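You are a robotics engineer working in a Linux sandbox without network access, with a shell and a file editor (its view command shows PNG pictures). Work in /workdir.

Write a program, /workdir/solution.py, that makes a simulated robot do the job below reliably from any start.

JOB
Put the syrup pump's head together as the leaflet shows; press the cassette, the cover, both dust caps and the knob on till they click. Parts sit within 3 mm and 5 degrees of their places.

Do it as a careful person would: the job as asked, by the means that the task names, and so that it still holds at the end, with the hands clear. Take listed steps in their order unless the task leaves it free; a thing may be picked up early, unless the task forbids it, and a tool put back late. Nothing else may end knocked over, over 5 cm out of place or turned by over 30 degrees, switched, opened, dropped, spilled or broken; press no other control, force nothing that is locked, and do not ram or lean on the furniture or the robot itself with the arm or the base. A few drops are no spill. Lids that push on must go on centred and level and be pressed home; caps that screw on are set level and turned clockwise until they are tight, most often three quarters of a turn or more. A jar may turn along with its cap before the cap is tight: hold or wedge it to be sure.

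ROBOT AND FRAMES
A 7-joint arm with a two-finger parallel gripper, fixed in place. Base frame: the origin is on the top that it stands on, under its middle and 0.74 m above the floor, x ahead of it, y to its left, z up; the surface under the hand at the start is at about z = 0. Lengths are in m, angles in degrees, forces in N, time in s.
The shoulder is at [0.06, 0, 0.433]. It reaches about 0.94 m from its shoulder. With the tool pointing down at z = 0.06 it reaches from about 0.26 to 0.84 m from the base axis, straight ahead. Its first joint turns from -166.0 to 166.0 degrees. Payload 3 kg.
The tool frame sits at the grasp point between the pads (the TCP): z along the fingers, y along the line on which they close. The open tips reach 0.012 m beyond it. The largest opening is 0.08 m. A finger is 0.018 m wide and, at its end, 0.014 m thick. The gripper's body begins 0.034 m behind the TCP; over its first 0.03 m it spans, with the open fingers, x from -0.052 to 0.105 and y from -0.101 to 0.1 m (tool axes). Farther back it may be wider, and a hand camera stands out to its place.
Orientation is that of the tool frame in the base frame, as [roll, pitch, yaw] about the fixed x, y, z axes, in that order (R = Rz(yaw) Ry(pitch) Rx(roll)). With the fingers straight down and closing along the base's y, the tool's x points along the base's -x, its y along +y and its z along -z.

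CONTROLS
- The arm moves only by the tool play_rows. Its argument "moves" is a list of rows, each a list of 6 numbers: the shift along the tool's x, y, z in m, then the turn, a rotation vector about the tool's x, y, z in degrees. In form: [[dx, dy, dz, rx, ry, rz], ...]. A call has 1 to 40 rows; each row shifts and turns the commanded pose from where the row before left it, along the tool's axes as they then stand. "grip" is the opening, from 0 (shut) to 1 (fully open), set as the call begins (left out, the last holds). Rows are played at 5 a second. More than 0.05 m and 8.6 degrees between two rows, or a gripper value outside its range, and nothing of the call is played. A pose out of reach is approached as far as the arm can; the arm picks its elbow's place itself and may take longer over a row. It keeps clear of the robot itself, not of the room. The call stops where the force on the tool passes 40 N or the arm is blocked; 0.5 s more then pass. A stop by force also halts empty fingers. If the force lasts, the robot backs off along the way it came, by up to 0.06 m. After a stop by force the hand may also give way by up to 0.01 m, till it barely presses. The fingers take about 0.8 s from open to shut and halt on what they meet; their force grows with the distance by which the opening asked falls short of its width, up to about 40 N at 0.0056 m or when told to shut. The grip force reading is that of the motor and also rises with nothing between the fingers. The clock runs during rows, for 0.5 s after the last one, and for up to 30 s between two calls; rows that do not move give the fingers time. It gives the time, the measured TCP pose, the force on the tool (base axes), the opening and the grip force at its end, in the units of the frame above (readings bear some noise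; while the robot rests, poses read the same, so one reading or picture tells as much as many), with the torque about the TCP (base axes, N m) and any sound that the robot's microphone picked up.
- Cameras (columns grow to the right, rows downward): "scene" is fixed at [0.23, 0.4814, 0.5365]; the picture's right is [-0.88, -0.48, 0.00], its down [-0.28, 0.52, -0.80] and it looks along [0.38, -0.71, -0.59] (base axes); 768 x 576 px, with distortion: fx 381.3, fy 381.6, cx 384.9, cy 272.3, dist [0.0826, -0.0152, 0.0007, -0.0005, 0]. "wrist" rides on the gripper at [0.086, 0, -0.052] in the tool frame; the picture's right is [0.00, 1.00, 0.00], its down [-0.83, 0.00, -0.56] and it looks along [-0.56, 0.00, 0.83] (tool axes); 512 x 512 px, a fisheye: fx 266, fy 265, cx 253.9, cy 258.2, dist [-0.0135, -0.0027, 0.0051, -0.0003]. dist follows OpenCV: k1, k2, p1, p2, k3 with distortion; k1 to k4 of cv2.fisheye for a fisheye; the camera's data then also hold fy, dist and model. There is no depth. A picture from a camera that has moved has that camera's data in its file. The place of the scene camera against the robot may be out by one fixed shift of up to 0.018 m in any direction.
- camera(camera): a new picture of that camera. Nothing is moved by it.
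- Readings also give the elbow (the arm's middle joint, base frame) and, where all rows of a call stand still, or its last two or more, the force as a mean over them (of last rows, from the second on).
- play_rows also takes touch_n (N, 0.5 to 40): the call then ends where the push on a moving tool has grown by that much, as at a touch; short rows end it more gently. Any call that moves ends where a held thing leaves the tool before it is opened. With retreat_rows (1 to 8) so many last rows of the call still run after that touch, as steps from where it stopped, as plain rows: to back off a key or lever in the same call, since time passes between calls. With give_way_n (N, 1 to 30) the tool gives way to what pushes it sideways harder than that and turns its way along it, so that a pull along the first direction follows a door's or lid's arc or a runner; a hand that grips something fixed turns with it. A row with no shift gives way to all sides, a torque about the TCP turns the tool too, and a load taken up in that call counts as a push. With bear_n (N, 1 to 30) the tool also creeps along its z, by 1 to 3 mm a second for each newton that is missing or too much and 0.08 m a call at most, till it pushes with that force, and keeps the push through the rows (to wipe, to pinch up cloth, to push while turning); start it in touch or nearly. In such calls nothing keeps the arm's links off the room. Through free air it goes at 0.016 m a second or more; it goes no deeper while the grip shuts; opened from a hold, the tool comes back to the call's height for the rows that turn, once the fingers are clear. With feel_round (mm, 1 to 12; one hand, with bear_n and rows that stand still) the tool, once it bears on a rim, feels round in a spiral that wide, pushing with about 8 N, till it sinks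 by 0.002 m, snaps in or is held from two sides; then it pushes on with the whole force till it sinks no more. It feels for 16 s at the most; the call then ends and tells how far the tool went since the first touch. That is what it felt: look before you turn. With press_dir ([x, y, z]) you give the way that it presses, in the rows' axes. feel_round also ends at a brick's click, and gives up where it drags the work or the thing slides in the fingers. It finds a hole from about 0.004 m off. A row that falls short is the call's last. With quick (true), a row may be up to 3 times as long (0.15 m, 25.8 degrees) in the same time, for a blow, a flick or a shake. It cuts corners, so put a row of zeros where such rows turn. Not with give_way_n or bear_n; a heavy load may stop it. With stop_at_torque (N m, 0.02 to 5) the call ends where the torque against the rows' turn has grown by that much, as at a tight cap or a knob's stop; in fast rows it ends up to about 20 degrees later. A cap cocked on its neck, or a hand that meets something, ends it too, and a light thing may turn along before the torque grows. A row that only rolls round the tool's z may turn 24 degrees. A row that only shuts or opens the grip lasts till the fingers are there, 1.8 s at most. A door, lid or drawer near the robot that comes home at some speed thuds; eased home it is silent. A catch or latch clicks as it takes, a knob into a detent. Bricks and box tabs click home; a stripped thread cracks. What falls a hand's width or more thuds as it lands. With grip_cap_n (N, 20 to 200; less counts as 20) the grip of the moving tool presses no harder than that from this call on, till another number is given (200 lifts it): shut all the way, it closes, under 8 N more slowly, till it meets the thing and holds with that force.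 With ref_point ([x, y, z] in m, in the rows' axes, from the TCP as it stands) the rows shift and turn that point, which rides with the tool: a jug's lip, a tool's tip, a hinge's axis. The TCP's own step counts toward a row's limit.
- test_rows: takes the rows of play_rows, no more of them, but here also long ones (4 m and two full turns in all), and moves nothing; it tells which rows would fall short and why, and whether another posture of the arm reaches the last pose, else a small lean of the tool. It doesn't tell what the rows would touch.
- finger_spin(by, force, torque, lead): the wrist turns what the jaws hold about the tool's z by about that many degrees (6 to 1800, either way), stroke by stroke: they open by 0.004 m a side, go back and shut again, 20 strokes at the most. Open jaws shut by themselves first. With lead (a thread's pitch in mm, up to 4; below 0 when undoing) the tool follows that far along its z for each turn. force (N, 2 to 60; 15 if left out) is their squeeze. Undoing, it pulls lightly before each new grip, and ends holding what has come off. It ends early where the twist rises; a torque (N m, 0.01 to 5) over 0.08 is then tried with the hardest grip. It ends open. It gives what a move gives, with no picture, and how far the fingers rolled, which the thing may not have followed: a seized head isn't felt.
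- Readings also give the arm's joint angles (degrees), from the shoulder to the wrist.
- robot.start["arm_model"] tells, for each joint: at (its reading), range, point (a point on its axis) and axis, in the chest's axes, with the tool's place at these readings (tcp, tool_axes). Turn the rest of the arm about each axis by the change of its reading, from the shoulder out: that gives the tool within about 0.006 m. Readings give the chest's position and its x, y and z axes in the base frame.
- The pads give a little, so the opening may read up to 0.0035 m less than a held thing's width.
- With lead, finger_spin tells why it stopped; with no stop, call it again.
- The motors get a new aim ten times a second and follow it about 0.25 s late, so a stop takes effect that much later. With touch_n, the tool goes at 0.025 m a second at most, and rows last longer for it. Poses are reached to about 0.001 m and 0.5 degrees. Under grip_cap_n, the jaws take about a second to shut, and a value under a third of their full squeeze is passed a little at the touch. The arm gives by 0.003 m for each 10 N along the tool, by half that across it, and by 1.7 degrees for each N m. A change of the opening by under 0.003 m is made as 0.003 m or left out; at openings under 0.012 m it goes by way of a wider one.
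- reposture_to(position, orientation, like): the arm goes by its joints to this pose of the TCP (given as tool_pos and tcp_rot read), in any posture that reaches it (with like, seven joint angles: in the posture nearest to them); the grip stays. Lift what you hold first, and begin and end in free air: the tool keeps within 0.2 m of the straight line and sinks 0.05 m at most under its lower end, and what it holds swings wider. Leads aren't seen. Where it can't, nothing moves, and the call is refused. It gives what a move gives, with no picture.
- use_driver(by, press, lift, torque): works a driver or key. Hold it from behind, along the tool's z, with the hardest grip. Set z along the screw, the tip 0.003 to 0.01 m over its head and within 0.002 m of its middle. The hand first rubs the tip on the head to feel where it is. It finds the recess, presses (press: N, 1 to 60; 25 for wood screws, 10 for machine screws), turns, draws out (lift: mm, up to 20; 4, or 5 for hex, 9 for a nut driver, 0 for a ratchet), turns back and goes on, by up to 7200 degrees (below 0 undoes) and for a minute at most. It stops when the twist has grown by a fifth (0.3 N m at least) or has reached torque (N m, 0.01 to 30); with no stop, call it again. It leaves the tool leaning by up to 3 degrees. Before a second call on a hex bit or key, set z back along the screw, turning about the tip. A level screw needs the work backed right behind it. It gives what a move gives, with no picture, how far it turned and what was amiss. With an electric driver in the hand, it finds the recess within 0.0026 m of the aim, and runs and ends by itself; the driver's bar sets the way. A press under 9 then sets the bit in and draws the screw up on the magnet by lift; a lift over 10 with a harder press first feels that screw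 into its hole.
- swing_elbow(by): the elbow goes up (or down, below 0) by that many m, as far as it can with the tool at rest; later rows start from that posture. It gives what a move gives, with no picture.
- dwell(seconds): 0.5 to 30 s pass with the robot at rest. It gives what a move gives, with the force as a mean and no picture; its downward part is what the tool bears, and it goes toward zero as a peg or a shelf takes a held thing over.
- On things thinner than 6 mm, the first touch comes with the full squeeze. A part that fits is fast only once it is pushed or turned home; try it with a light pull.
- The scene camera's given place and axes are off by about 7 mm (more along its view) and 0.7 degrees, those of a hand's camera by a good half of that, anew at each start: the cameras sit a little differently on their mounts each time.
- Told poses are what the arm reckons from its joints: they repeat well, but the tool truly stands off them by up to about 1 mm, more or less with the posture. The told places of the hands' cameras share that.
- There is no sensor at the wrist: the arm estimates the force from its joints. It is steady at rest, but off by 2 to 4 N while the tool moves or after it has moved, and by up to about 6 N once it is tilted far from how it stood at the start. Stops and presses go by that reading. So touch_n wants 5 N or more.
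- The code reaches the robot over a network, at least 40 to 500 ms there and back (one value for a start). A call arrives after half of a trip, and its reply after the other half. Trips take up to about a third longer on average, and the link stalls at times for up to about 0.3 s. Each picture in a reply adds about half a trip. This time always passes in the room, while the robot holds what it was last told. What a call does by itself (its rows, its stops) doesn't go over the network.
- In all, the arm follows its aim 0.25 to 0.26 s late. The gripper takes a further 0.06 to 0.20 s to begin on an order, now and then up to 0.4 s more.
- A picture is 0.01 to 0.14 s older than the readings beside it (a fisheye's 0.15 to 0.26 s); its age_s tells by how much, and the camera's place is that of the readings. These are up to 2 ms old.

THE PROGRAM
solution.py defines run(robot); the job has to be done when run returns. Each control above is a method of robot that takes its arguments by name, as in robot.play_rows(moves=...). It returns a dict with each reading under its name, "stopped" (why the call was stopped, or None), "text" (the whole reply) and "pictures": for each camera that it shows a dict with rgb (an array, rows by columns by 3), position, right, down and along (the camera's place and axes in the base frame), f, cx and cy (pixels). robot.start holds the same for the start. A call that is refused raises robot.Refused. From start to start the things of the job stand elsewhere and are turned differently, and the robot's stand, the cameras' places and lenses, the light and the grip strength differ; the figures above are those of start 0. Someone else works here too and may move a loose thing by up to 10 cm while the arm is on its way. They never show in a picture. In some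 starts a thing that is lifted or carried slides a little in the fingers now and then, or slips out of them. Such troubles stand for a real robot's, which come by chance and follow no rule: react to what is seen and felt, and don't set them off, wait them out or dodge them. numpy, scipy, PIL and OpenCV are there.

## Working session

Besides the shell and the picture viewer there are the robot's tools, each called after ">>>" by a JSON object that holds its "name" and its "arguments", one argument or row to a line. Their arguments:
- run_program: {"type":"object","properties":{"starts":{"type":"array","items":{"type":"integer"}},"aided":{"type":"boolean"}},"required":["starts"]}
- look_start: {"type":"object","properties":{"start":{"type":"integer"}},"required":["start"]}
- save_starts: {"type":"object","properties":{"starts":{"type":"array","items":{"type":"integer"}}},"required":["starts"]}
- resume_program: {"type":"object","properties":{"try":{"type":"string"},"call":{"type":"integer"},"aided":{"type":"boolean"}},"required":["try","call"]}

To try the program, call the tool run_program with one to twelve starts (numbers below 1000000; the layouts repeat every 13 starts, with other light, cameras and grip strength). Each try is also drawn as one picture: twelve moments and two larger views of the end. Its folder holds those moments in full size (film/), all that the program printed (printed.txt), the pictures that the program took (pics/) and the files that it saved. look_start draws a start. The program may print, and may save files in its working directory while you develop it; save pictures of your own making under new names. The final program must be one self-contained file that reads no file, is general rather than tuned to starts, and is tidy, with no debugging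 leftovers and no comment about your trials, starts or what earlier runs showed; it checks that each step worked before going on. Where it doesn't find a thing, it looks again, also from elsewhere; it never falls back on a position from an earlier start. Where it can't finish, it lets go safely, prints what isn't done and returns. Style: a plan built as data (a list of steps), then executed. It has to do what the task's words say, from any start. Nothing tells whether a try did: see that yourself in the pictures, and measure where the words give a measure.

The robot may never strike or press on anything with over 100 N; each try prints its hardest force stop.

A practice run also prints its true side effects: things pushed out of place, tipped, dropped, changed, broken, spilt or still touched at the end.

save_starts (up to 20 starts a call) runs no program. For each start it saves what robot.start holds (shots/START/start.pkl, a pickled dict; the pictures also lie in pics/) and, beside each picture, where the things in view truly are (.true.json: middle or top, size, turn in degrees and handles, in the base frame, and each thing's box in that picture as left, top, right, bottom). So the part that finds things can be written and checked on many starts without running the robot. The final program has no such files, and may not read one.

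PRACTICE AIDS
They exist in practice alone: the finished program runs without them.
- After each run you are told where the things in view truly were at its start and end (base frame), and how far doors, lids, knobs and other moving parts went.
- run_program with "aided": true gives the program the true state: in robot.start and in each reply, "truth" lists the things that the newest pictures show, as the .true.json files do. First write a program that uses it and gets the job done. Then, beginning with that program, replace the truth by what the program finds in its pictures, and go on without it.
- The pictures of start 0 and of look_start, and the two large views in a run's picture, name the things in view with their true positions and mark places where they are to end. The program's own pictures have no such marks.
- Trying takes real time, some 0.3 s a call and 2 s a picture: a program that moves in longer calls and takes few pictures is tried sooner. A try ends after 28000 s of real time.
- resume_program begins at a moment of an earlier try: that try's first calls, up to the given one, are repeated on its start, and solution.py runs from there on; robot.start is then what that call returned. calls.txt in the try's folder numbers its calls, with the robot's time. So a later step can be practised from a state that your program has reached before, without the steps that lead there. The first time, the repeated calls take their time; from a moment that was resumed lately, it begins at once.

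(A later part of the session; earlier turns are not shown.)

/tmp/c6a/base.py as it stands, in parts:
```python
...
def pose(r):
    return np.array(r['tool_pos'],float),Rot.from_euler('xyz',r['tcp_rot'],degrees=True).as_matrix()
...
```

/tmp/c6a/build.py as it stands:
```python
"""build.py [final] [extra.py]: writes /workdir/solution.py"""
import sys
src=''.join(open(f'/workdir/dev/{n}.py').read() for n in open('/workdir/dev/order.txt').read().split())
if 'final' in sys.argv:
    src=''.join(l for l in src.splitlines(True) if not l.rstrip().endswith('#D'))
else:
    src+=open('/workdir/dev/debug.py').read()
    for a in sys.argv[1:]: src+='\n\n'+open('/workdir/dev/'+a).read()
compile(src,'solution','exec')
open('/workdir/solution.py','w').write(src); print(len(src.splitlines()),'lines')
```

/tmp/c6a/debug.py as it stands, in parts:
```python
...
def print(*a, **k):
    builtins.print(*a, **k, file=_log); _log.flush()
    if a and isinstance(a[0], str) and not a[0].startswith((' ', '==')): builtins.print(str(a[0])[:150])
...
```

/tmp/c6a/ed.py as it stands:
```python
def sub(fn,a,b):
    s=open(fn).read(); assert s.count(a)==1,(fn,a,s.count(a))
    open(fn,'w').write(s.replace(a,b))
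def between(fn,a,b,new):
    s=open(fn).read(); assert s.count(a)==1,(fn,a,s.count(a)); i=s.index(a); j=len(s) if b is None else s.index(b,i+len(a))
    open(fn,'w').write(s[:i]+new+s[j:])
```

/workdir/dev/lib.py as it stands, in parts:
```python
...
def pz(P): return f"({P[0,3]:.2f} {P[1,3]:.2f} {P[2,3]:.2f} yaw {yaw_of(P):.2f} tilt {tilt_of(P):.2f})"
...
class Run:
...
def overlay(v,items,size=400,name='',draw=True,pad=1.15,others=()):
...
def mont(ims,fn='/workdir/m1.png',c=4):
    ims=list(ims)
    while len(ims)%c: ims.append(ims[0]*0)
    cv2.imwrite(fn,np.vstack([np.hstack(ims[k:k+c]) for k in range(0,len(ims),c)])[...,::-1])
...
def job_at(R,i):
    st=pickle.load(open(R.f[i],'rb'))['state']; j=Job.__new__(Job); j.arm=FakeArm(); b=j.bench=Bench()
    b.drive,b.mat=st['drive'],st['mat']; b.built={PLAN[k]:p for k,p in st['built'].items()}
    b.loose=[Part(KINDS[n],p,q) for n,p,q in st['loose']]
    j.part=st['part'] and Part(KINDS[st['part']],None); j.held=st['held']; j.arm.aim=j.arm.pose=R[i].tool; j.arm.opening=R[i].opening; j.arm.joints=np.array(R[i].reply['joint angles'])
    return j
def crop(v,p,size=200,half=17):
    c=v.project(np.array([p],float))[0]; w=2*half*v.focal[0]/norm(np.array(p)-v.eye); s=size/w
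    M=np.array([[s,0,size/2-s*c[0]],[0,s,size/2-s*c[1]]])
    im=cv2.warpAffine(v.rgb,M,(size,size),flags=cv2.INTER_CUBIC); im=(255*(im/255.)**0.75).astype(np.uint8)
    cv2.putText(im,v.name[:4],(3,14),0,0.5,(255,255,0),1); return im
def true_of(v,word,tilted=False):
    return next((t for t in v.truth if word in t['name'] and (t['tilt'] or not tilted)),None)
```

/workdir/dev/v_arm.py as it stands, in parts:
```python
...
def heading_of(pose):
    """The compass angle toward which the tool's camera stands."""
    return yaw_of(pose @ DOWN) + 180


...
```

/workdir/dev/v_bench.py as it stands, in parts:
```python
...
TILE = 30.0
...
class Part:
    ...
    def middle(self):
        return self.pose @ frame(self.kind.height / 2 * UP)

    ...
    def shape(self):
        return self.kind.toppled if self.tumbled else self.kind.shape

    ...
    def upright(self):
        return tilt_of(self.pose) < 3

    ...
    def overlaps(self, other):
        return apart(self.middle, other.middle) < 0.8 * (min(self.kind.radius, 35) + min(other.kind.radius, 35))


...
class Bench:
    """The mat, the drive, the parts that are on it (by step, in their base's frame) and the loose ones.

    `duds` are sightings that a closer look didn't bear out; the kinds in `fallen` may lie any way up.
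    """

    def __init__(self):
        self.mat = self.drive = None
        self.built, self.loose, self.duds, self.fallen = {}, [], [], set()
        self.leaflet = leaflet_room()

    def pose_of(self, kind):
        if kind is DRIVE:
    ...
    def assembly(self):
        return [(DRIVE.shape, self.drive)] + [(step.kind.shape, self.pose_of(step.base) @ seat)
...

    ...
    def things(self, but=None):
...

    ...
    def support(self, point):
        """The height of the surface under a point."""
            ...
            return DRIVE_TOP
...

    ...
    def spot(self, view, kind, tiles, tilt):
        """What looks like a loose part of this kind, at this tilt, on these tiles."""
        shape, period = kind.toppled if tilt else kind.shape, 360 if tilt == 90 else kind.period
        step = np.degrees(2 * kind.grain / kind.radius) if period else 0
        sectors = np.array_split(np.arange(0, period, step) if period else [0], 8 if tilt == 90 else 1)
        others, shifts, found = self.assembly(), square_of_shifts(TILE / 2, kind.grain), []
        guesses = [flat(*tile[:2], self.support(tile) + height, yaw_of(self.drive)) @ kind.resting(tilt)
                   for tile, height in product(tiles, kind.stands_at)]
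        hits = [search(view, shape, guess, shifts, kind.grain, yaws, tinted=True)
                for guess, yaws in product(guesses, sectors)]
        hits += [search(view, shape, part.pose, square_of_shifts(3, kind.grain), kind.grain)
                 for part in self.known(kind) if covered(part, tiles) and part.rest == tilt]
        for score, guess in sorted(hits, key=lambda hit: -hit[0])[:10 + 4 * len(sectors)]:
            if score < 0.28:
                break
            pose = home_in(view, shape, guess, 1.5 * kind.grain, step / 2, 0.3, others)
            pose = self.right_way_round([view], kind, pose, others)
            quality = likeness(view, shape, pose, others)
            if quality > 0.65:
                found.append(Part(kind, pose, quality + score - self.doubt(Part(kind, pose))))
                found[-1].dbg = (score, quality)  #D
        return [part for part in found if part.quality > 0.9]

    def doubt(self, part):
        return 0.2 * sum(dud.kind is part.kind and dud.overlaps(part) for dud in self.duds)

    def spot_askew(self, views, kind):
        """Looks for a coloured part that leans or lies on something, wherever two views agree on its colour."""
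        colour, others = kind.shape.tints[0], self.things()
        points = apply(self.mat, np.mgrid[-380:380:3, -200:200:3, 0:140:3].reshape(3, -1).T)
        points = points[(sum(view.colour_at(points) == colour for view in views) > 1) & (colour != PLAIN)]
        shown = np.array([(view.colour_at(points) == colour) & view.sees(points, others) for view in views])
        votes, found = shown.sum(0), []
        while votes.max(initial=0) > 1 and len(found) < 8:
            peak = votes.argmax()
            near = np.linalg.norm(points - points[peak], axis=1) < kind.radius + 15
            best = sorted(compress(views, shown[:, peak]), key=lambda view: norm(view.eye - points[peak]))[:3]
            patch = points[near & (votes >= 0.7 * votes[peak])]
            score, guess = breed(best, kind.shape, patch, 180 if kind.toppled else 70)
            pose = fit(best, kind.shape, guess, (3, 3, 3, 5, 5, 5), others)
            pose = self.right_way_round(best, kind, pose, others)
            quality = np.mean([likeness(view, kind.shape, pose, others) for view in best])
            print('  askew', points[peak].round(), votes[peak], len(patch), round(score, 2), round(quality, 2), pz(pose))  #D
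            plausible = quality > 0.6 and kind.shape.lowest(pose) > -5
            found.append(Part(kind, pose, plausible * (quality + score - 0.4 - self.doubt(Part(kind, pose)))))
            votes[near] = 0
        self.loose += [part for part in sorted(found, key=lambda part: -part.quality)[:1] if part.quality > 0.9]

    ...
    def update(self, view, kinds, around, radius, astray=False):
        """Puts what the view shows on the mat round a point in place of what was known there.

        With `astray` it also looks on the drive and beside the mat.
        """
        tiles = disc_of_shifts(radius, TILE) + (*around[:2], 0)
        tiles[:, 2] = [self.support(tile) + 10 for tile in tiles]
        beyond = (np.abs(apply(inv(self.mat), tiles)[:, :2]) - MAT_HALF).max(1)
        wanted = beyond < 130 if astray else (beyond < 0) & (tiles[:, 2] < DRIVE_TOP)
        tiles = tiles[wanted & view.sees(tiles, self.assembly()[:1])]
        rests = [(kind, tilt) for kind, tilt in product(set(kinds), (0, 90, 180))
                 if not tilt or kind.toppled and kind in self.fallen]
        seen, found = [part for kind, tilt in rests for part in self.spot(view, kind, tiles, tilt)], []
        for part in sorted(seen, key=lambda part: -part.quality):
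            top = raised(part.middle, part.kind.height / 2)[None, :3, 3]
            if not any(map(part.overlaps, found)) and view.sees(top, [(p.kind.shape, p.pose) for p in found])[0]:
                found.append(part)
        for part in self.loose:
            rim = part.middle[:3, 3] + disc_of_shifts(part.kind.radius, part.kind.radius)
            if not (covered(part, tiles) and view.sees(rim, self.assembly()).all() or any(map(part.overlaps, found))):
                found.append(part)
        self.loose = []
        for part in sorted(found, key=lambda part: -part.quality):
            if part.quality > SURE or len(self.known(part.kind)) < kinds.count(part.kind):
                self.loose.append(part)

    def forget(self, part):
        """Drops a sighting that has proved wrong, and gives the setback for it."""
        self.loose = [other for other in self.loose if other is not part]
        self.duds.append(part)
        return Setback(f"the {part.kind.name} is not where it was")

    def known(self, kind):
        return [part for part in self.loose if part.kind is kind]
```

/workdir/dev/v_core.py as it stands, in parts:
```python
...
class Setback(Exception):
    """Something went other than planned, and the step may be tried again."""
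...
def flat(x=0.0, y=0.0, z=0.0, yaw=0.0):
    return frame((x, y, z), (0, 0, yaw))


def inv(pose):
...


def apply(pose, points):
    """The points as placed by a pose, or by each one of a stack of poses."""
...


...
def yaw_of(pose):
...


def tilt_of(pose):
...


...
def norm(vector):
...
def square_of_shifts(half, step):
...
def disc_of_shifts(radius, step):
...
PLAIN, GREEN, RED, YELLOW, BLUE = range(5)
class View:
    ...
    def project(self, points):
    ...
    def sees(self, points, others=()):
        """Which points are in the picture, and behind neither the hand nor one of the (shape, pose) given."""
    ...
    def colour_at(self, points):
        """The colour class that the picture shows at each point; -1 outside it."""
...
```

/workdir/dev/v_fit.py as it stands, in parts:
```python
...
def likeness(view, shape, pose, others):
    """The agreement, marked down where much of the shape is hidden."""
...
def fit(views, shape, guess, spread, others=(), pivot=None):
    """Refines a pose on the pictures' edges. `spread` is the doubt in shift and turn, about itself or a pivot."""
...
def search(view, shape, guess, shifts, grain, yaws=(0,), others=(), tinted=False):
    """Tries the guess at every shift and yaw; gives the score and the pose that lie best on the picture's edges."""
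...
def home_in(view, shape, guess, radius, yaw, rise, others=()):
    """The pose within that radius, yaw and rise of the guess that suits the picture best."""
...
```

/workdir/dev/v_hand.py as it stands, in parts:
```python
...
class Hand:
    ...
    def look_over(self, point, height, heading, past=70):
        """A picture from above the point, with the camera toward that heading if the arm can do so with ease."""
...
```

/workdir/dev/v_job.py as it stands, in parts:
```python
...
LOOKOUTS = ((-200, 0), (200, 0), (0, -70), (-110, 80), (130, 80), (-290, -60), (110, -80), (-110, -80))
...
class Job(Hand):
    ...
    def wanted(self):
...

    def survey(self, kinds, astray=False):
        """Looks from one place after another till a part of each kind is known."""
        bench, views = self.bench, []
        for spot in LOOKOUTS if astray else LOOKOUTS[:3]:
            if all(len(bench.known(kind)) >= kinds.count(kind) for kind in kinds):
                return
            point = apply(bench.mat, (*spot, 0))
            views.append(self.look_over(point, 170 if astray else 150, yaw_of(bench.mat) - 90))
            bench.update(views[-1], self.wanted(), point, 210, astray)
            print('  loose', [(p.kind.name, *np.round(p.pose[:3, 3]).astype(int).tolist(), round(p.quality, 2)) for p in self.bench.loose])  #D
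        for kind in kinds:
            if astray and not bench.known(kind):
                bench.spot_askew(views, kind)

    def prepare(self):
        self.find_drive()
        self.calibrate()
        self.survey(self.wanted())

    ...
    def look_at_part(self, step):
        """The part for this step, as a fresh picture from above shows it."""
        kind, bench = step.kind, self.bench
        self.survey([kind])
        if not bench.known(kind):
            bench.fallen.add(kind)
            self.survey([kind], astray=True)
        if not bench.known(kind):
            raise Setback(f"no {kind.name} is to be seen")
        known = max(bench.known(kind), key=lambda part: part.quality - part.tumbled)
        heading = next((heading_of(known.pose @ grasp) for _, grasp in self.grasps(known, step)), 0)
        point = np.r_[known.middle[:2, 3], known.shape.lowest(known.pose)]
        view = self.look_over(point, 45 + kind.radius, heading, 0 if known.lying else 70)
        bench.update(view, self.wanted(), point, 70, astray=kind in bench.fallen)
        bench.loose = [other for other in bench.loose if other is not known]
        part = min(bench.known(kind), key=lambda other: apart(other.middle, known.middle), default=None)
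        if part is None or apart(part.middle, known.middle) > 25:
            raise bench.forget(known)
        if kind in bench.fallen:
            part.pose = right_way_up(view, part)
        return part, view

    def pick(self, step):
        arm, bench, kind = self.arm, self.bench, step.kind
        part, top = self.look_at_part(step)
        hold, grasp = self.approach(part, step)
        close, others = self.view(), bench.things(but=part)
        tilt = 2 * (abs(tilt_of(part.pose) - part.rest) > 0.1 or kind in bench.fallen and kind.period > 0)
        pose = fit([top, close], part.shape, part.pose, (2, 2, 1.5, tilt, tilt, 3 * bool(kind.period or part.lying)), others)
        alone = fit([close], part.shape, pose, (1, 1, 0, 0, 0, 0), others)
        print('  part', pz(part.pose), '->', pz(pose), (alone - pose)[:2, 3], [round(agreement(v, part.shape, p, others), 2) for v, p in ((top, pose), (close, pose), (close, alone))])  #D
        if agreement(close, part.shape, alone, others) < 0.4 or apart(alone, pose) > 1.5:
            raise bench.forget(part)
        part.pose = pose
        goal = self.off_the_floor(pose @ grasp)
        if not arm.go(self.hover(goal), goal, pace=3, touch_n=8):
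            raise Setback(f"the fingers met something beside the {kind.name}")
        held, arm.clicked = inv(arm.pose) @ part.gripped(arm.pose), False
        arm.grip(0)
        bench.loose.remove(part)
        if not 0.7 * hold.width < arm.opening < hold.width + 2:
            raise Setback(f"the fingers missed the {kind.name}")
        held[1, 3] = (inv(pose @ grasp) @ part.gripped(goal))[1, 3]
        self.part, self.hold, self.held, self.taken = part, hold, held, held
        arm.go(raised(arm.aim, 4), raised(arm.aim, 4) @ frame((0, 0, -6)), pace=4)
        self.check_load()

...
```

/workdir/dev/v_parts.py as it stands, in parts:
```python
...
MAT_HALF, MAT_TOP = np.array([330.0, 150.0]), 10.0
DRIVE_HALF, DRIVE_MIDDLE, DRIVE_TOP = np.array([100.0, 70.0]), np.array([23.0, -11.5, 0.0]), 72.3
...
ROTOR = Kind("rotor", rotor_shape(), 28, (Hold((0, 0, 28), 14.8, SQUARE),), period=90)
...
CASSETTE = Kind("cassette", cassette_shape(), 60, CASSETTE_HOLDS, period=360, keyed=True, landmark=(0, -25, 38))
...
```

```bash
cd /workdir/dev; sed -n '/DROP cassette/,$p' ../runs/032_start125/log.txt | grep -v 'way\|swung\|^   \. \|gap' | cut -c1-330 | sed "s/('\(knob\|cassette\|red cap\|yellow cap\|star plate\)'[^)]*),* *//g" | cut -c1-170| head -100; cat > t.py <<'E'
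from lib import *
R=Run('/workdir/runs/032_start125')
ims=[]
for i in range(len(R)):
    v=R[i]; t=true_of(v,'cover',True)
    if t and v.fisheye and t['tilt']>3 and len(ims)<12:
        p=np.array(t['centre'])*1000
        if norm(v.project(p[None])[0]-256)<210: ims.append(crop(v,p,250,55)); last=t
print(last)
mont(ims,c=6)
E
python3 t.py
```

```text
DROP cassette f 0.47 at [ 372. -101.  145.]
cassette onto the posts: the cassette slipped out of the fingers
== cassette onto the posts
   view 68
  loose [('cover', 208, 73, 10, 1.7), ]
   view 69
  grasp (0.00 -50.50 35.00 yaw 0.00 tilt 0.00)
   view 70
  part (375.76 -102.89 70.70 yaw 179.38 tilt 0.00) -> (376.83 -102.57 70.73 yaw 179.02 tilt 2.67) [-0.14 -0.28] [0.91, 0.61, 0.64]
   view 71 [tube cassette in tool [ 0.2 42.8  9.4] tilt 2]
  base (491.59 -81.50 72.54 yaw 178.77 tilt 0.00) -> (491.68 -80.75 72.31 yaw 178.86 tilt 0.00) 1.0
   view 72 [tube cassette in tool [-0.  42.4  9.5] tilt 2]
  base (491.65 -80.73 72.42 yaw 178.86 tilt 0.00) [1.0, 0.85]
  held [ 0.31  0.16 -0.64] [ 0.02 -0.17  0.01] 0.52 0.52 kept
   view 73 [tube cassette in tool [-0.7 42.9  9.5] tilt 2]
   view 74 [tube cassette in tool [-0.6 42.6  9.1] tilt 1]
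   view 75
   view 76
  seated (-0.13 0.64 0.81 yaw -0.11 tilt 0.00) [0.75, 0.96]
  pressed True 0.1817321509419827
   view 77
   view 78
  seated (0.53 0.29 -0.79 yaw -0.14 tilt 0.00) [0.86, 0.96]
== cover onto the cassette
   view 79
  grasp (0.00 -0.00 26.00 yaw 30.00 tilt 20.00)
   view 80
  part (207.33 71.92 10.36 yaw 178.86 tilt 0.00) -> (207.45 71.81 10.13 yaw 178.86 tilt 0.00) [ 0.1  -0.04] [0.74, 0.93, 0.92]
DROP cover f 0.28 at [288.  30.  98.]
cover onto the cassette: the cover slipped out of the fingers
== cover onto the cassette
   view 81
  loose []
   view 82
  loose []
   view 83
  loose []
   view 84
  loose [('cover', 289, 29, 10, 1.41), ]
   view 85
cover onto the cassette: the cover is not where it was
== cover onto the cassette
   view 86
  loose []
   view 87
  loose []
   view 88
  loose [('cover', 290, 29, 10, 1.26), ]
   view 89
cover onto the cassette: the cover is not where it was
== cover onto the cassette
   view 90
  loose []
   view 91
  loose []
   view 92
  loose [('cover', 291, 28, 10, 1.07)]
   view 93
cover onto the cassette: the cover is not where it was
== cover onto the cassette
   view 94
  loose []
   view 95
  loose []
   view 96
  loose []
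   view 97
  loose []
   view 98
  loose []
   view 99
  loose []
   view 100
  loose []
   view 101
  loose []
   view 102
  loose []
   view 103
  loose []
   view 104
  loose []
  askew [493. -76. 109.] 5 14 0.74 0.33 (486.76 -80.60 87.65 yaw -140.70 tilt 7.22)
  askew [305.  31.  34.] 4 364 1.11 0.83 (294.12 33.60 15.41 yaw -26.17 tilt 11.48)
  askew [289.  25.  13.] 3 74 1.04 0.83 (293.72 33.48 15.38 yaw -76.64 tilt 11.20)
  askew [523. -64. 124.] 2 6 0.66 0.44 (513.44 -67.26 96.78 yaw 103.41 tilt 34.05)
  askew [487. -57.  82.] 2 1 0.5 0.01 (510.25 -66.11 63.91 yaw -120.76 tilt 45.30)
  askew [332.  37.  64.] 2 36 0.93 0.54 (281.59 28.83 26.97 yaw 168.04 tilt 55.49)
  askew [305.  37.  61.] 2 19 1.07 0.62 (287.99 28.23 17.20 yaw -161.03 tilt 21.02)
  askew [265.  14.  10.] 2 29 0.97 0.53 (257.92 20.81 7.85 yaw 36.16 tilt 57.09)
   view 105
cover onto the cassette: the cover is not where it was
== cover onto the cassette
   view 106
  loose []
   view 107
  loose []
   view 108
  loose []
   view 109
{'name': 'clear pump cover', 'centre': [0.295, 0.031, 0.029], 'size': [0.084, 0.084, 0.026], 'yaw': 89.0, 'tilt': 12, 'foot_top_z': [0.006, 0.053]}
```

View /workdir/m1.png

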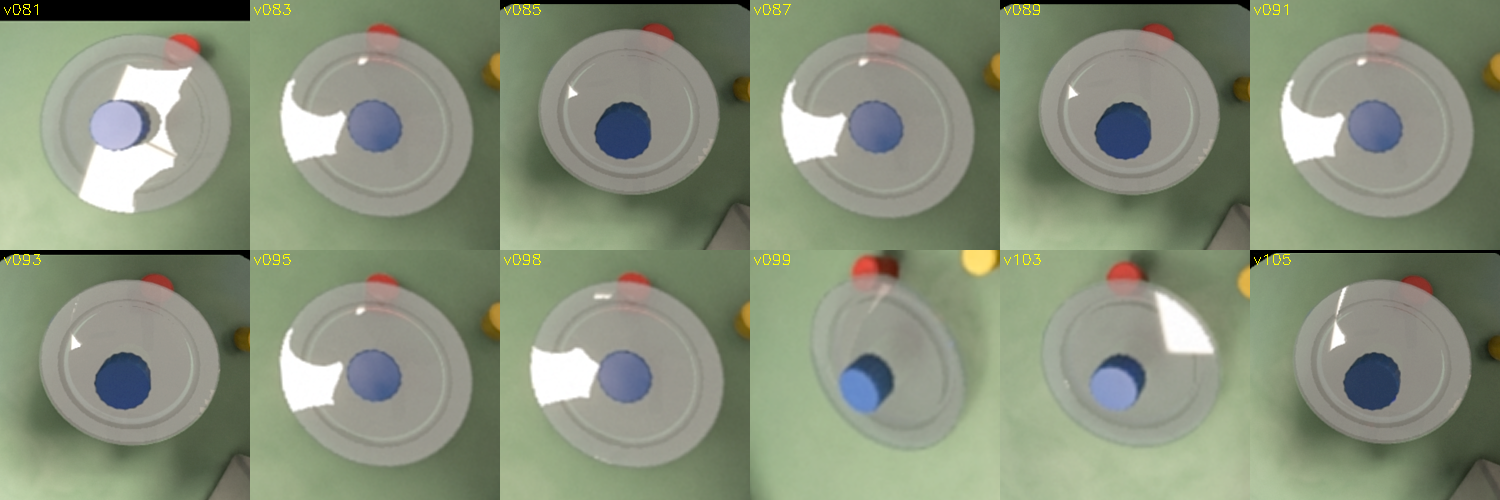

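```bash
cd /workdir/dev; cat > t2.py <<'E'
from ed import *
sub('v_bench.py','''        return 0.2 * sum(dud.kind is part.kind and dud.overlaps(part) for dud in self.duds)
''','''        alike = [dud for dud in self.duds if dud.kind is part.kind and abs(dud.middle[2, 3] - part.middle[2, 3]) < 3]
        return 0.25 * sum(map(part.overlaps, alike))
''')
sub('v_bench.py','''    def spot_askew(self, views, kind):
        """Looks for a coloured part that leans or lies on something, wherever two views agree on its colour."""
        colour, others = kind.shape.tints[0], self.things()
        points = apply(self.mat, np.mgrid[-380:380:3, -200:200:3, 0:140:3].reshape(3, -1).T)
        points = points[(sum(view.colour_at(points) == colour for view in views) > 1) & (colour != PLAIN)]
''','''    def spot_askew(self, kind):
        """Looks for a fallen part that leans or lies on something, wherever two views agree on its colour."""
        colour, views, others = kind.shape.tints[0], self.views, self.things()
        if colour == PLAIN or kind not in self.fallen or self.known(kind) or len(views) < 2:
            return
        points = apply(self.mat, np.mgrid[-380:380:3, -200:200:3, 0:140:3].reshape(3, -1).T)
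        points = points[sum(view.colour_at(points) == colour for view in views) > 1]
''')
sub('v_bench.py','''    `duds` are sightings that a closer look didn't bear out; the kinds in `fallen` may lie any way up.
''','''    `views` are the pictures since a part was last taken, and `duds` the sightings that a closer look didn't bear out.
    The kinds in `fallen` may lie any way up.
''')
sub('v_bench.py','self.built, self.loose, self.duds, self.fallen = {}, [], [], set()','self.built, self.loose, self.views, self.duds, self.fallen = {}, [], [], [], set()')
sub('v_bench.py','''        tiles = disc_of_shifts(radius, TILE) + (*around[:2], 0)
''','''        self.views = [older for older in self.views if norm(older.eye - view.eye) > 25] + [view]
        tiles = disc_of_shifts(radius, TILE) + (*around[:2], 0)
''')
sub('v_bench.py','''        self.duds.append(part)
''','''        self.duds.append(part)
        self.spot_askew(part.kind)
''')
sub('v_bench.py','''    def known(self, kind):''','''    def remove(self, part):
        self.loose.remove(part)
        self.views = []

    def known(self, kind):''')
sub('v_bench.py','return tilt_of(self.pose) < 3','return tilt_of(self.pose) < 2')
sub('v_job.py','bench.loose.remove(part)','bench.remove(part)')
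between('v_job.py','    def survey(self','    def prepare','''    def survey(self, kinds, astray=False):
        """Looks from one place after another till a part of each kind is known."""
        bench = self.bench
        for spot in LOOKOUTS if astray else LOOKOUTS[:3]:
            if all(len(bench.known(kind)) >= kinds.count(kind) for kind in kinds):
                return
            point = apply(bench.mat, (*spot, 0))
            view = self.look_over(point, 170 if bench.fallen else 150, yaw_of(bench.mat) - 90)
            bench.update(view, self.wanted(), point, 210, astray)
            print('  loose', [(p.kind.name, *np.round(p.pose[:3, 3]).astype(int).tolist(), round(p.quality, 2)) for p in self.bench.loose])  #D
        for kind in kinds:
            bench.spot_askew(kind)

''')
sub('v_job.py','''        if not bench.known(kind):
            raise Setback(f"no''','''        if not bench.known(kind):
            bench.duds = []
            raise Setback(f"no''')
E
python3 t2.py; python3 build.py x_drop.py
```

```text
1898 lines
```

>>> {"name": "run_program", "arguments": {
  "starts": [125],
  "aided": true
}}

```text
start 125: the program ran to its end; ended at 730 s after 127 calls; force stops 0; side effects: none; picture: runs/033_start125/film.png
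truly, at the start (base frame, m): pump drive middle [0.469, -0.069, 0.063], turned 179.0 degrees; pump rotor middle [0.644, -0.072, 0.027], turned 179.0 degrees; pump roller middle [0.742, 0.035, 0.019], turned 89.0 degrees; pump roller middle [0.687, 0.037, 0.019], turned 89.0 degrees; pump roller middle [0.632, 0.038, 0.019], turned 89.0 degrees; pump roller middle [0.577, 0.039, 0.019], turned 89.0 degrees; star plate middle [0.739, -0.075, 0.021], turned 179.0 degrees; tube cassette middle [0.264, -0.066, 0.035], turned 179.0 degrees; clear pump cover middle [0.207, 0.072, 0.023], turned 89.0 degrees; red dust cap middle [0.297, 0.07, 0.019], turned 89.0 degrees; yellow dust cap middle [0.352, 0.069, 0.019], turned 89.0 degrees; speed knob middle [0.432, 0.067, 0.019], turned 89.0 degrees; green parts board middle [0.471, -0.009, 0.01], turned 179.0 degrees
truly, at the end (base frame, m): pump drive middle [0.469, -0.069, 0.063], turned 179.0 degrees; pump rotor middle [0.701, -0.075, 0.035], turned -169.0 degrees; pump roller middle [0.742, 0.035, 0.019], turned 89.0 degrees; pump roller middle [0.687, 0.037, 0.019], turned 89.0 degrees; pump roller middle [0.632, 0.038, 0.019], turned 89.0 degrees; pump roller middle [0.577, 0.039, 0.019], turned 89.0 degrees; star plate middle [0.74, -0.075, 0.021], turned 179.0 degrees; tube cassette middle [0.264, -0.066, 0.035], turned 179.0 degrees; clear pump cover middle [0.207, 0.072, 0.023], turned 89.0 degrees; red dust cap middle [0.297, 0.07, 0.019], turned 89.0 degrees; yellow dust cap middle [0.352, 0.069, 0.019], turned 89.0 degrees; speed knob middle [0.432, 0.067, 0.019], turned 89.0 degrees; green parts board middle [0.471, -0.009, 0.01], turned 179.0 degrees
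DROP rotor f 0.29 at
rotor onto the shaft: the rotor slipped out of the fingers
rotor onto the shaft: the rotor is not where it was
rotor onto the shaft: the rotor is not where it was
rotor onto the shaft: no rotor is to be seen
rotor onto the shaft: the rotor is not where it was
rotor onto the shaft: the rotor is not where it was
QUIT
QUIT no rotor is to be seen
```

```bash
cd /workdir/dev; sed -n '/DROP rotor/,$p' ../runs/033_start125/log.txt | grep -v 'way\|swung\|^   \. \|gap\|loose' | cut -c1-170| head -70; cat > t.py <<'E'
from lib import *
R=Run('/workdir/runs/033_start125')
ims=[]
for i in range(len(R)):
    v=R[i]; t=true_of(v,'rotor',True)
    if t and v.fisheye and t['tilt']>3 and len(ims)<12:
        p=np.array(t['centre'])*1000
        if norm(v.project(p[None])[0]-256)<240: ims.append(crop(v,p,250,55)); last=t
print(last)
mont(ims,c=6)
E
python3 t.py
```

```text
DROP rotor f 0.29 at [599. -75. 132.]
rotor onto the shaft: the rotor slipped out of the fingers
== rotor onto the shaft
   view 15
   view 16
   view 17
   view 18
  askew [733. -72.  25.] 2 487 0.96 0.78 (706.04 -73.96 19.81 yaw -170.59 tilt 18.67)
  askew [700. -41.  40.] 2 428 0.82 0.39 (693.63 -62.29 28.55 yaw 176.54 tilt 105.19)
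  askew [696. -98.  10.] 2 99 0.75 0.33 (691.65 -69.14 14.07 yaw -169.08 tilt 59.62)
  askew [227.  71.  34.] 2 68 0.54 0.1 (203.05 90.20 44.13 yaw 157.67 tilt 65.84)
   view 19
  askew [733. -72.  25.] 3 446 0.98 0.73 (706.36 -74.74 18.75 yaw -170.49 tilt 18.57)
  askew [700. -59.  52.] 3 133 0.91 0.73 (706.34 -74.69 18.80 yaw -169.84 tilt 18.78)
  askew [696. -98.  10.] 3 56 0.78 0.33 (703.51 -74.73 10.47 yaw -172.11 tilt 77.60)
  askew [697. -50.  10.] 2 2 0.73 0.29 (701.14 -56.65 13.68 yaw -159.54 tilt 95.44)
  askew [227.  71.  34.] 2 68 0.54 0.1 (203.05 90.20 44.13 yaw 157.67 tilt 65.84)
rotor onto the shaft: the rotor is not where it was
== rotor onto the shaft
   view 20
  askew [733. -72.  25.] 3 439 0.95 0.71 (706.06 -74.77 18.97 yaw -171.05 tilt 18.03)
  askew [700. -59.  52.] 3 130 0.81 0.38 (705.84 -73.67 23.73 yaw 144.70 tilt 27.08)
  askew [696. -98.  10.] 3 51 0.74 0.35 (701.33 -76.36 10.52 yaw -167.86 tilt 75.07)
  askew [697. -50.  10.] 2 2 0.73 0.26 (699.77 -54.46 9.03 yaw -164.42 tilt 89.09)
  askew [227.  71.  34.] 2 68 0.54 0.1 (203.05 90.20 44.13 yaw 157.67 tilt 65.84)
rotor onto the shaft: the rotor is not where it was
== rotor onto the shaft
   view 21
   view 22
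   view 23
  askew [733. -78.  25.] 3 436 0.96 0.65 (706.33 -75.04 18.71 yaw -171.02 tilt 18.63)
  askew [703. -59.  52.] 3 154 0.81 0.38 (705.16 -73.47 24.31 yaw -161.84 tilt 30.06)
  askew [696. -98.  10.] 3 52 0.75 0.32 (704.66 -67.43 12.27 yaw 165.81 tilt 72.71)
  askew [218.  65.  28.] 3 1 0.42 0.14 (210.50 64.01 13.88 yaw 162.75 tilt 46.28)
  askew [700. -50.  10.] 2 4 0.72 0.33 (699.70 -54.50 7.43 yaw -164.74 tilt 90.53)
   view 24
   view 25
   view 26
   view 27
   view 28
   view 29
   view 30
   view 31
  askew [715. -81.  10.] 7 1857 0.99 0.67 (706.29 -74.98 18.39 yaw -170.79 tilt 18.75)
  askew [706. -62.  49.] 6 111 0.74 0.23 (702.63 -75.69 27.51 yaw -152.65 tilt 36.50)
  askew [218.  68.  28.] 4 45 0.49 0.18 (201.90 60.17 26.15 yaw -153.81 tilt 41.94)
  askew [670. -56.  73.] 3 4 0.53 0.25 (677.87 -61.20 59.36 yaw -136.36 tilt 34.20)
  askew [706. -35.  85.] 2 1 0.56 0.3 (701.66 -39.88 62.69 yaw 147.36 tilt 61.16)
  askew [675. -86.  28.] 2 38 0.61 0.18 (681.44 -66.45 28.45 yaw -140.36 tilt 80.63)
  askew [628. -44.  70.] 2 2 0.62 0.26 (636.37 -27.21 67.83 yaw -170.45 tilt 54.29)
rotor onto the shaft: no rotor is to be seen
== rotor onto the shaft
   view 32
   view 33
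   view 34
  askew [712. -78.  10.] 7 1907 0.97 0.67 (706.26 -74.96 18.29 yaw -170.66 tilt 18.80)
  askew [706. -62.  52.] 6 86 0.69 0.19 (704.40 -70.34 29.35 yaw -168.13 tilt 38.52)
  askew [ 738. -114.   10.] 3 1 0.63 0.29 (738.48 -97.28 -8.72 yaw 169.33 tilt 38.38)
  askew [673. -80.  31.] 3 6 0.59 0.25 (683.68 -77.21 30.79 yaw 168.97 tilt 84.69)
  askew [224.  68.  46.] 3 40 0.48 0.18 (202.22 57.28 26.88 yaw -145.61 tilt 46.84)
  askew [694. -32.  82.] 2 245 0.56 0.27 (679.41 -40.01 67.21 yaw -162.80 tilt 72.38)
  askew [664. -62.  70.] 2 51 0.55 0.26 (670.84 -60.11 64.18 yaw 179.26 tilt 34.95)
  askew [652. -26.  91.] 2 6 0.5 0.24 (653.87 -33.14 77.95 yaw 174.07 tilt 47.94)
   view 35
  askew [712. -78.  10.] 7 1930 0.97 0.7 (706.29 -74.50 18.70 yaw -171.01 tilt 18.86)
  askew [706. -62.  52.] 6 88 0.71 0.23 (699.98 -75.41 31.84 yaw 152.18 tilt 53.45)
  askew [ 738. -114.   10.] 3 1 0.63 0.28 (739.07 -98.15 -9.13 yaw 169.36 tilt 37.22)
  askew [673. -80.  31.] 3 6 0.59 0.25 (683.68 -77.21 30.79 yaw 168.97 tilt 84.69)
  askew [224.  68.  46.] 3 40 0.48 0.18 (202.22 57.28 26.88 yaw -145.61 tilt 46.84)
  askew [694. -32.  82.] 2 245 0.56 0.27 (679.41 -40.01 67.21 yaw -162.80 tilt 72.38)
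{'name': 'pump rotor', 'centre': [0.701, -0.075, 0.035], 'size': [0.056, 0.056, 0.034], 'yaw': -169.0, 'tilt': 19, 'foot_top_z': [0.008, 0.062]}
```

View /workdir/m1.png

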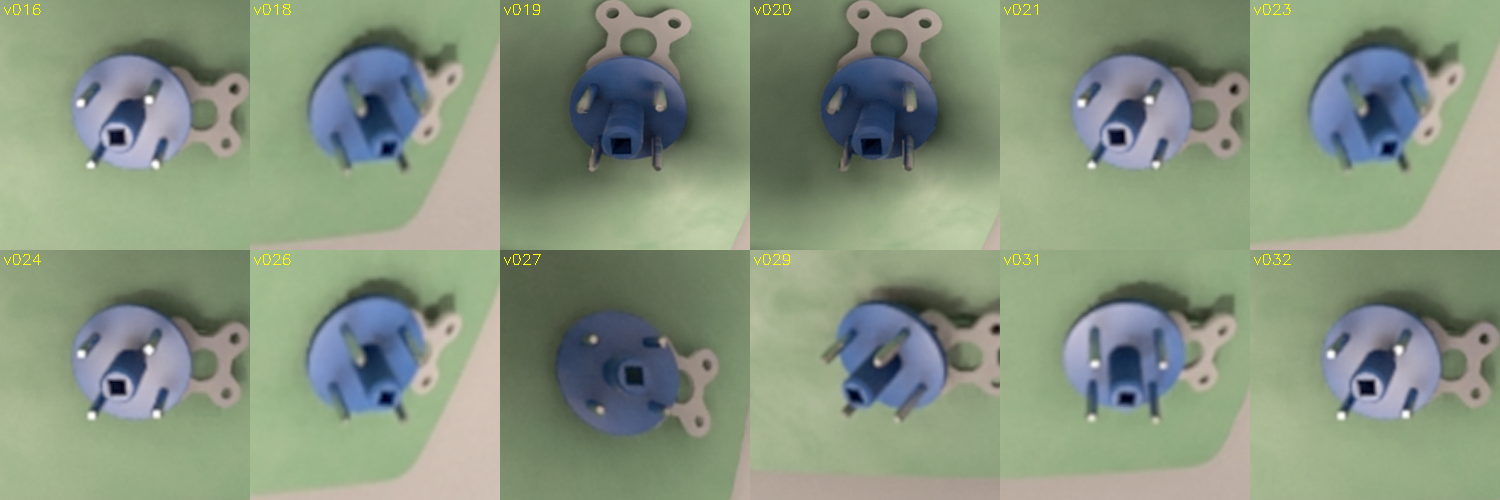

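```bash
cd /workdir/dev; cat > t.py <<'E'
from lib import *
R=Run('/workdir/runs/033_start125')
ims=[]
for i in (19,20):
    j=job_at(R,i); v=R[i]; b=j.bench; p=b.known(ROTOR)[0]; k=ROTOR; others=b.assembly()
    print(pz(p.pose),p.quality, likeness(v,k.shape,p.pose,others))
    s,g=search(v,k.shape,p.pose,square_of_shifts(3,k.grain),k.grain); print(s,pz(g))
    h=home_in(v,k.shape,g,1.5*k.grain,2.6,0.3,others); print(pz(h),likeness(v,k.shape,h,others))
    f=fit([v],k.shape,g,(3,3,3,2,2,3),others); print(pz(f),likeness(v,k.shape,f,others))
    ims+=[overlay(v,[(k.shape,x)]) for x in (p.pose,h,f)]
mont(ims,c=3)
E
python3 t.py
```

```text
(706.04 -73.96 19.81 yaw -170.59 tilt 18.67) 1.3403363952054415 0.32508906030104817
0.5578714710866041 (707.31 -75.23 19.81 yaw -170.59 tilt 18.67)
(706.43 -74.82 19.14 yaw -170.45 tilt 18.67) 0.6422138915669103
(706.37 -74.84 18.72 yaw -170.46 tilt 18.62) 0.6547939678341705
(706.36 -74.74 18.75 yaw -170.49 tilt 18.57) 1.0600365009374446 0.5655030703572469
0.5483755262400618 (706.36 -74.74 18.75 yaw -170.49 tilt 18.57)
(706.28 -75.14 18.77 yaw -169.91 tilt 18.57) 0.6826899153792598
(706.28 -75.11 18.64 yaw -170.71 tilt 18.70) 0.6692890378173638
```

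View /workdir/m1.png

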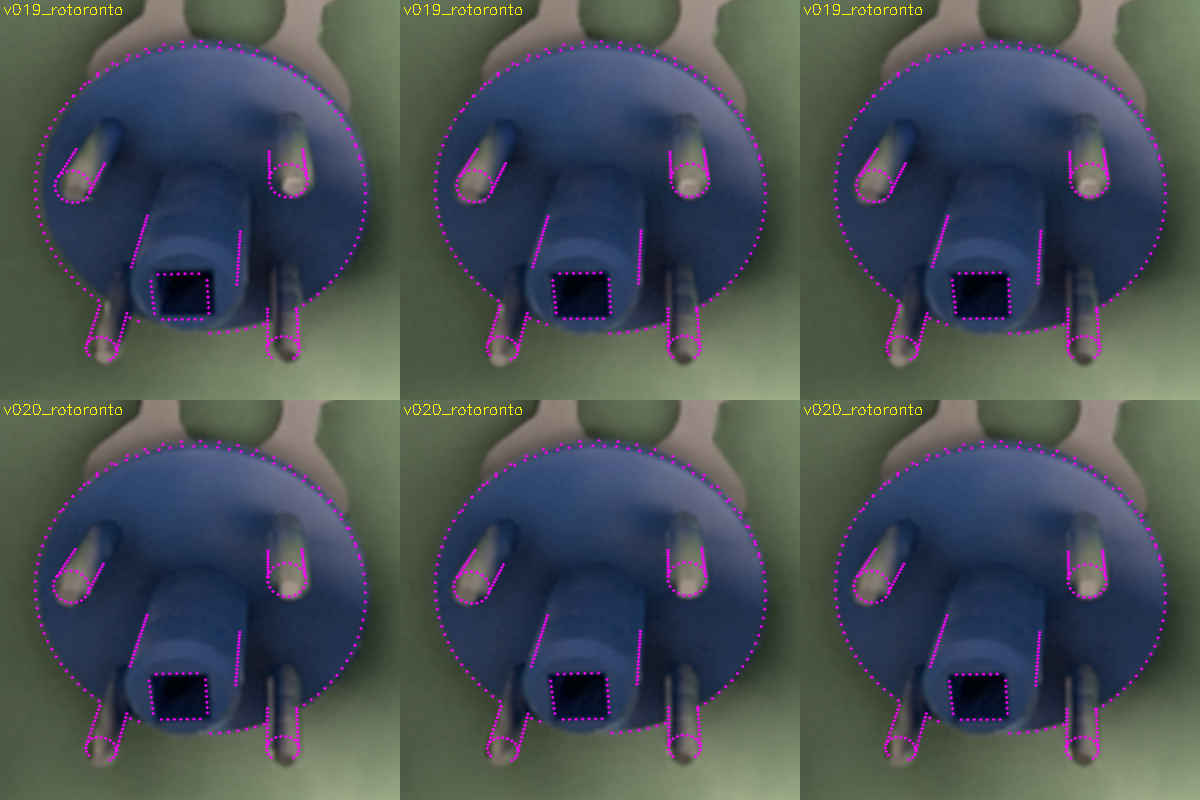

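```bash
cd /workdir/dev; cat > t.py <<'E'
import glob,re,collections,numpy as np
S=collections.defaultdict(list)
for f in sorted(glob.glob('/workdir/runs/0[23]*/log.txt')):
    step=None
    for l in open(f):
        if l.startswith('=='): step=l.split(' onto')[0].split(' over')[0].split()[-1] if 'cap' not in l else 'cap'
        m=re.search(r'^  part .*\[([\d.]+), ([\d.]+), ([\d.]+)\]',l)
        if m: S['top '+step].append(float(m[1])); S['close '+step].append(float(m[3]))
        m=re.search(r'^  base .* -> .*\) ([\d.]+)$',l)
        if m: S['base '+step].append(float(m[1]))
        m=re.search(r'^  seated .*\[(.*)\]',l)
        if m: S['seated '+step].append(max(map(float,m[1].split(','))))
        m=re.search(r'^  held .*\] ([\d.]+) ([\d.]+) ',l)
        if m: S['held '+step].append(float(m[2]))
for k in sorted(S): a=np.sort(S[k]); print(f'{k:18s} n{len(a):4d} low',a[:5],'median',np.median(a))
E
python3 t.py
```

```text
base cap           n  14 low [0.73 0.77 0.81 0.82 0.82] median 0.82
base cassette      n  10 low [0.9  0.98 0.99 1.   1.  ] median 1.0
base cover         n   9 low [0.84 0.9  0.94 0.94 0.95] median 0.95
base knob          n   7 low [1. 1. 1. 1. 1.] median 1.0
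base plate         n  13 low [0.64 0.66 0.66 0.68 0.7 ] median 0.71
base roller        n  73 low [0.61 0.62 0.63 0.64 0.65] median 0.74
base rotor         n  18 low [0.93 0.96 0.97 0.98 0.98] median 0.99
close cap          n  29 low [0.86 0.88 0.9  0.91 0.91] median 0.96
close cassette     n  14 low [0.64 0.89 0.91 0.91 0.91] median 0.91
close cover        n  12 low [0.22 0.9  0.91 0.91 0.92] median 0.925
close knob         n  12 low [0.16 0.33 0.85 0.9  0.92] median 0.965
close plate        n  59 low [0.25 0.83 0.83 0.84 0.85] median 0.95
close roller       n  92 low [0.02 0.06 0.68 0.72 0.72] median 0.895
close rotor        n  28 low [0.08 0.27 0.7  0.81 0.83] median 0.87
held cap           n  14 low [0.86 0.87 0.89 0.89 0.89] median 0.9299999999999999
held cassette      n  10 low [0.52 0.81 0.82 0.82 0.84] median 0.85
held cover         n   9 low [0.81 0.83 0.87 0.91 0.95] median 0.95
held knob          n   7 low [0.86 0.87 0.88 0.9  0.94] median 0.9
held plate         n  13 low [0.75 0.82 0.82 0.86 0.88] median 0.9
held roller        n  72 low [0.56 0.71 0.72 0.72 0.76] median 0.93
held rotor         n  18 low [0.66 0.66 0.69 0.71 0.71] median 0.725
seated cap         n  22 low [0.75 0.76 0.78 0.79 0.81] median 0.875
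seated cassette    n  20 low [0.74 0.83 0.84 0.86 0.86] median 0.94
seated cover       n  18 low [0.81 0.81 0.82 0.83 0.85] median 0.895
seated knob        n  14 low [0.72 0.76 0.77 0.78 0.8 ] median 0.855
seated plate       n  13 low [0.73 0.73 0.77 0.79 0.81] median 0.82
seated roller      n  72 low [0.79 0.8  0.8  0.82 0.83] median 0.91
seated rotor       n  21 low [0.19 0.2  0.2  0.76 0.78] median 0.82
top cap            n  29 low [0.7  0.79 0.85 0.85 0.85] median 0.91
top cassette       n  14 low [0.65 0.68 0.85 0.91 0.93] median 0.96
top cover          n  12 low [0.52 0.61 0.69 0.69 0.72] median 0.72
top knob           n  12 low [0.37 0.7  0.74 0.85 0.96] median 0.975
top plate          n  59 low [0.89 0.9  0.91 0.91 0.92] median 0.99
top roller         n  92 low [0.38 0.57 0.69 0.7  0.73] median 0.9
top rotor          n  28 low [0.66 0.69 0.7  0.7  0.71] median 0.78
```

```bash
cd /workdir/dev; cat > ev2.py <<'E'
import sys
import lib
from lib import *
import collections
src=open('v_bench.py').read().replace('if quality > 0.65:','if quality > 0.4:').replace('if part.quality > 0.9]\n\n    def doubt','if 1]\n\n    def doubt')
exec(src,lib.__dict__); Bench=lib.Bench; Part=lib.Part
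WORD={'rotor':'rotor','roller':'roller','star plate':'star','cassette':'cassette','cover':'cover','red cap':'red dust','yellow cap':'yellow dust','knob':'knob'}
out=[]
for run in sys.argv[2:]:
    R=Run('/workdir/runs/'+run); log=open('/workdir/runs/'+run+'/log.txt').read().splitlines()
    views=[]; last=None; prev=None
    for l in log:
        if l.startswith('   view'): prev,last=last,int(l.split()[1])
        if l.startswith('  loose'): views.append((last,'survey'))
        if l.startswith('  part'): views.append((prev,'top'))
        if 'DROP' in l or 'slipped' in l: break
    for i,what in views:
        v=R[i]
        if not v.truth: continue
        j=lib.job_at(R,i); b=j.bench; kinds=set(j.wanted())
        centre=apply(flat(*v.tool[:2,3],0,heading_of(v.tool)),(70,0,0))
        tiles=disc_of_shifts(210 if what=='survey' else 70,TILE)+(*centre[:2],0)
        tiles[:,2]=[b.support(t)+10 for t in tiles]
        beyond=(np.abs(apply(inv(b.mat),tiles)[:,:2])-MAT_HALF).max(1)
        tiles=tiles[(beyond<0)&(tiles[:,2]<DRIVE_TOP)&v.sees(tiles,b.assembly()[:1])]
        for k in kinds:
            hits=b.spot(v,k,tiles,0); best={}
            for p in hits:
                t=min(v.truth,key=lambda t:norm(np.array(t['centre'][:2])*1000-p.middle[:2,3])); d=norm(np.array(t['centre'][:2])*1000-p.middle[:2,3])
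                ok=WORD[k.name] in t['name'] and d<(12 if k is CASSETTE else 4)
                key=(ok,t['name'] if d<45 else 'none',tuple(t['centre']))
                if p.quality>best.get(key,(0,))[0]: best[key]=(p.quality,*p.dbg)
            out+=[(k.name,what,key[0],key[1],run,i,*val) for key,val in best.items()]
pickle.dump(out,open(sys.argv[1],'wb'))
E
ls ../runs | grep '^0[123]' | tr '\n' ' '; (timeout 560 python3 ev2.py /tmp/e1.pkl 028_start112 028_start113 028_start110 028_start107 028_start5 028_start104 031_start119 031_start120 >/tmp/o1 2>&1 &  timeout 560 python3 ev2.py /tmp/e2.pkl 023_start106 031_start118 031_start121 031_start122 031_start123 031_start124 031_start125 029_start116 027_start115 >/tmp/o2 2>&1; wait); tail -3 /tmp/o1 /tmp/o2
```

```text
010_start0 010_start12 010_start2 010_start6 011_start12 012_start12 013_start0 013_start12 013_start2 013_start6 014_start13 014_start14 014_start17 014_start18 014_start22 014_start25 015_start17 015_start18 015_start22 015_start25 015_start5 016_start17 017_start100 017_start13 017_start14 017_start17 017_start18 017_start25 018_start101 018_start102 018_start103 018_start104 018_start105 018_start106 018_start107 018_start108 018_start109 018_start110 018_start111 018_start112 019_start112 020_start112 022_start112 023_start106 024_start113 025_start114 026_start114 027_start115 028_start104 028_start107 028_start110 028_start112 028_start113 028_start5 029_start116 030_start117 031_start118 031_start119 031_start120 031_start121 031_start122 031_start123 031_start124 031_start125 032_start125 033_start125 tail: option used in invalid context -- 3
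```

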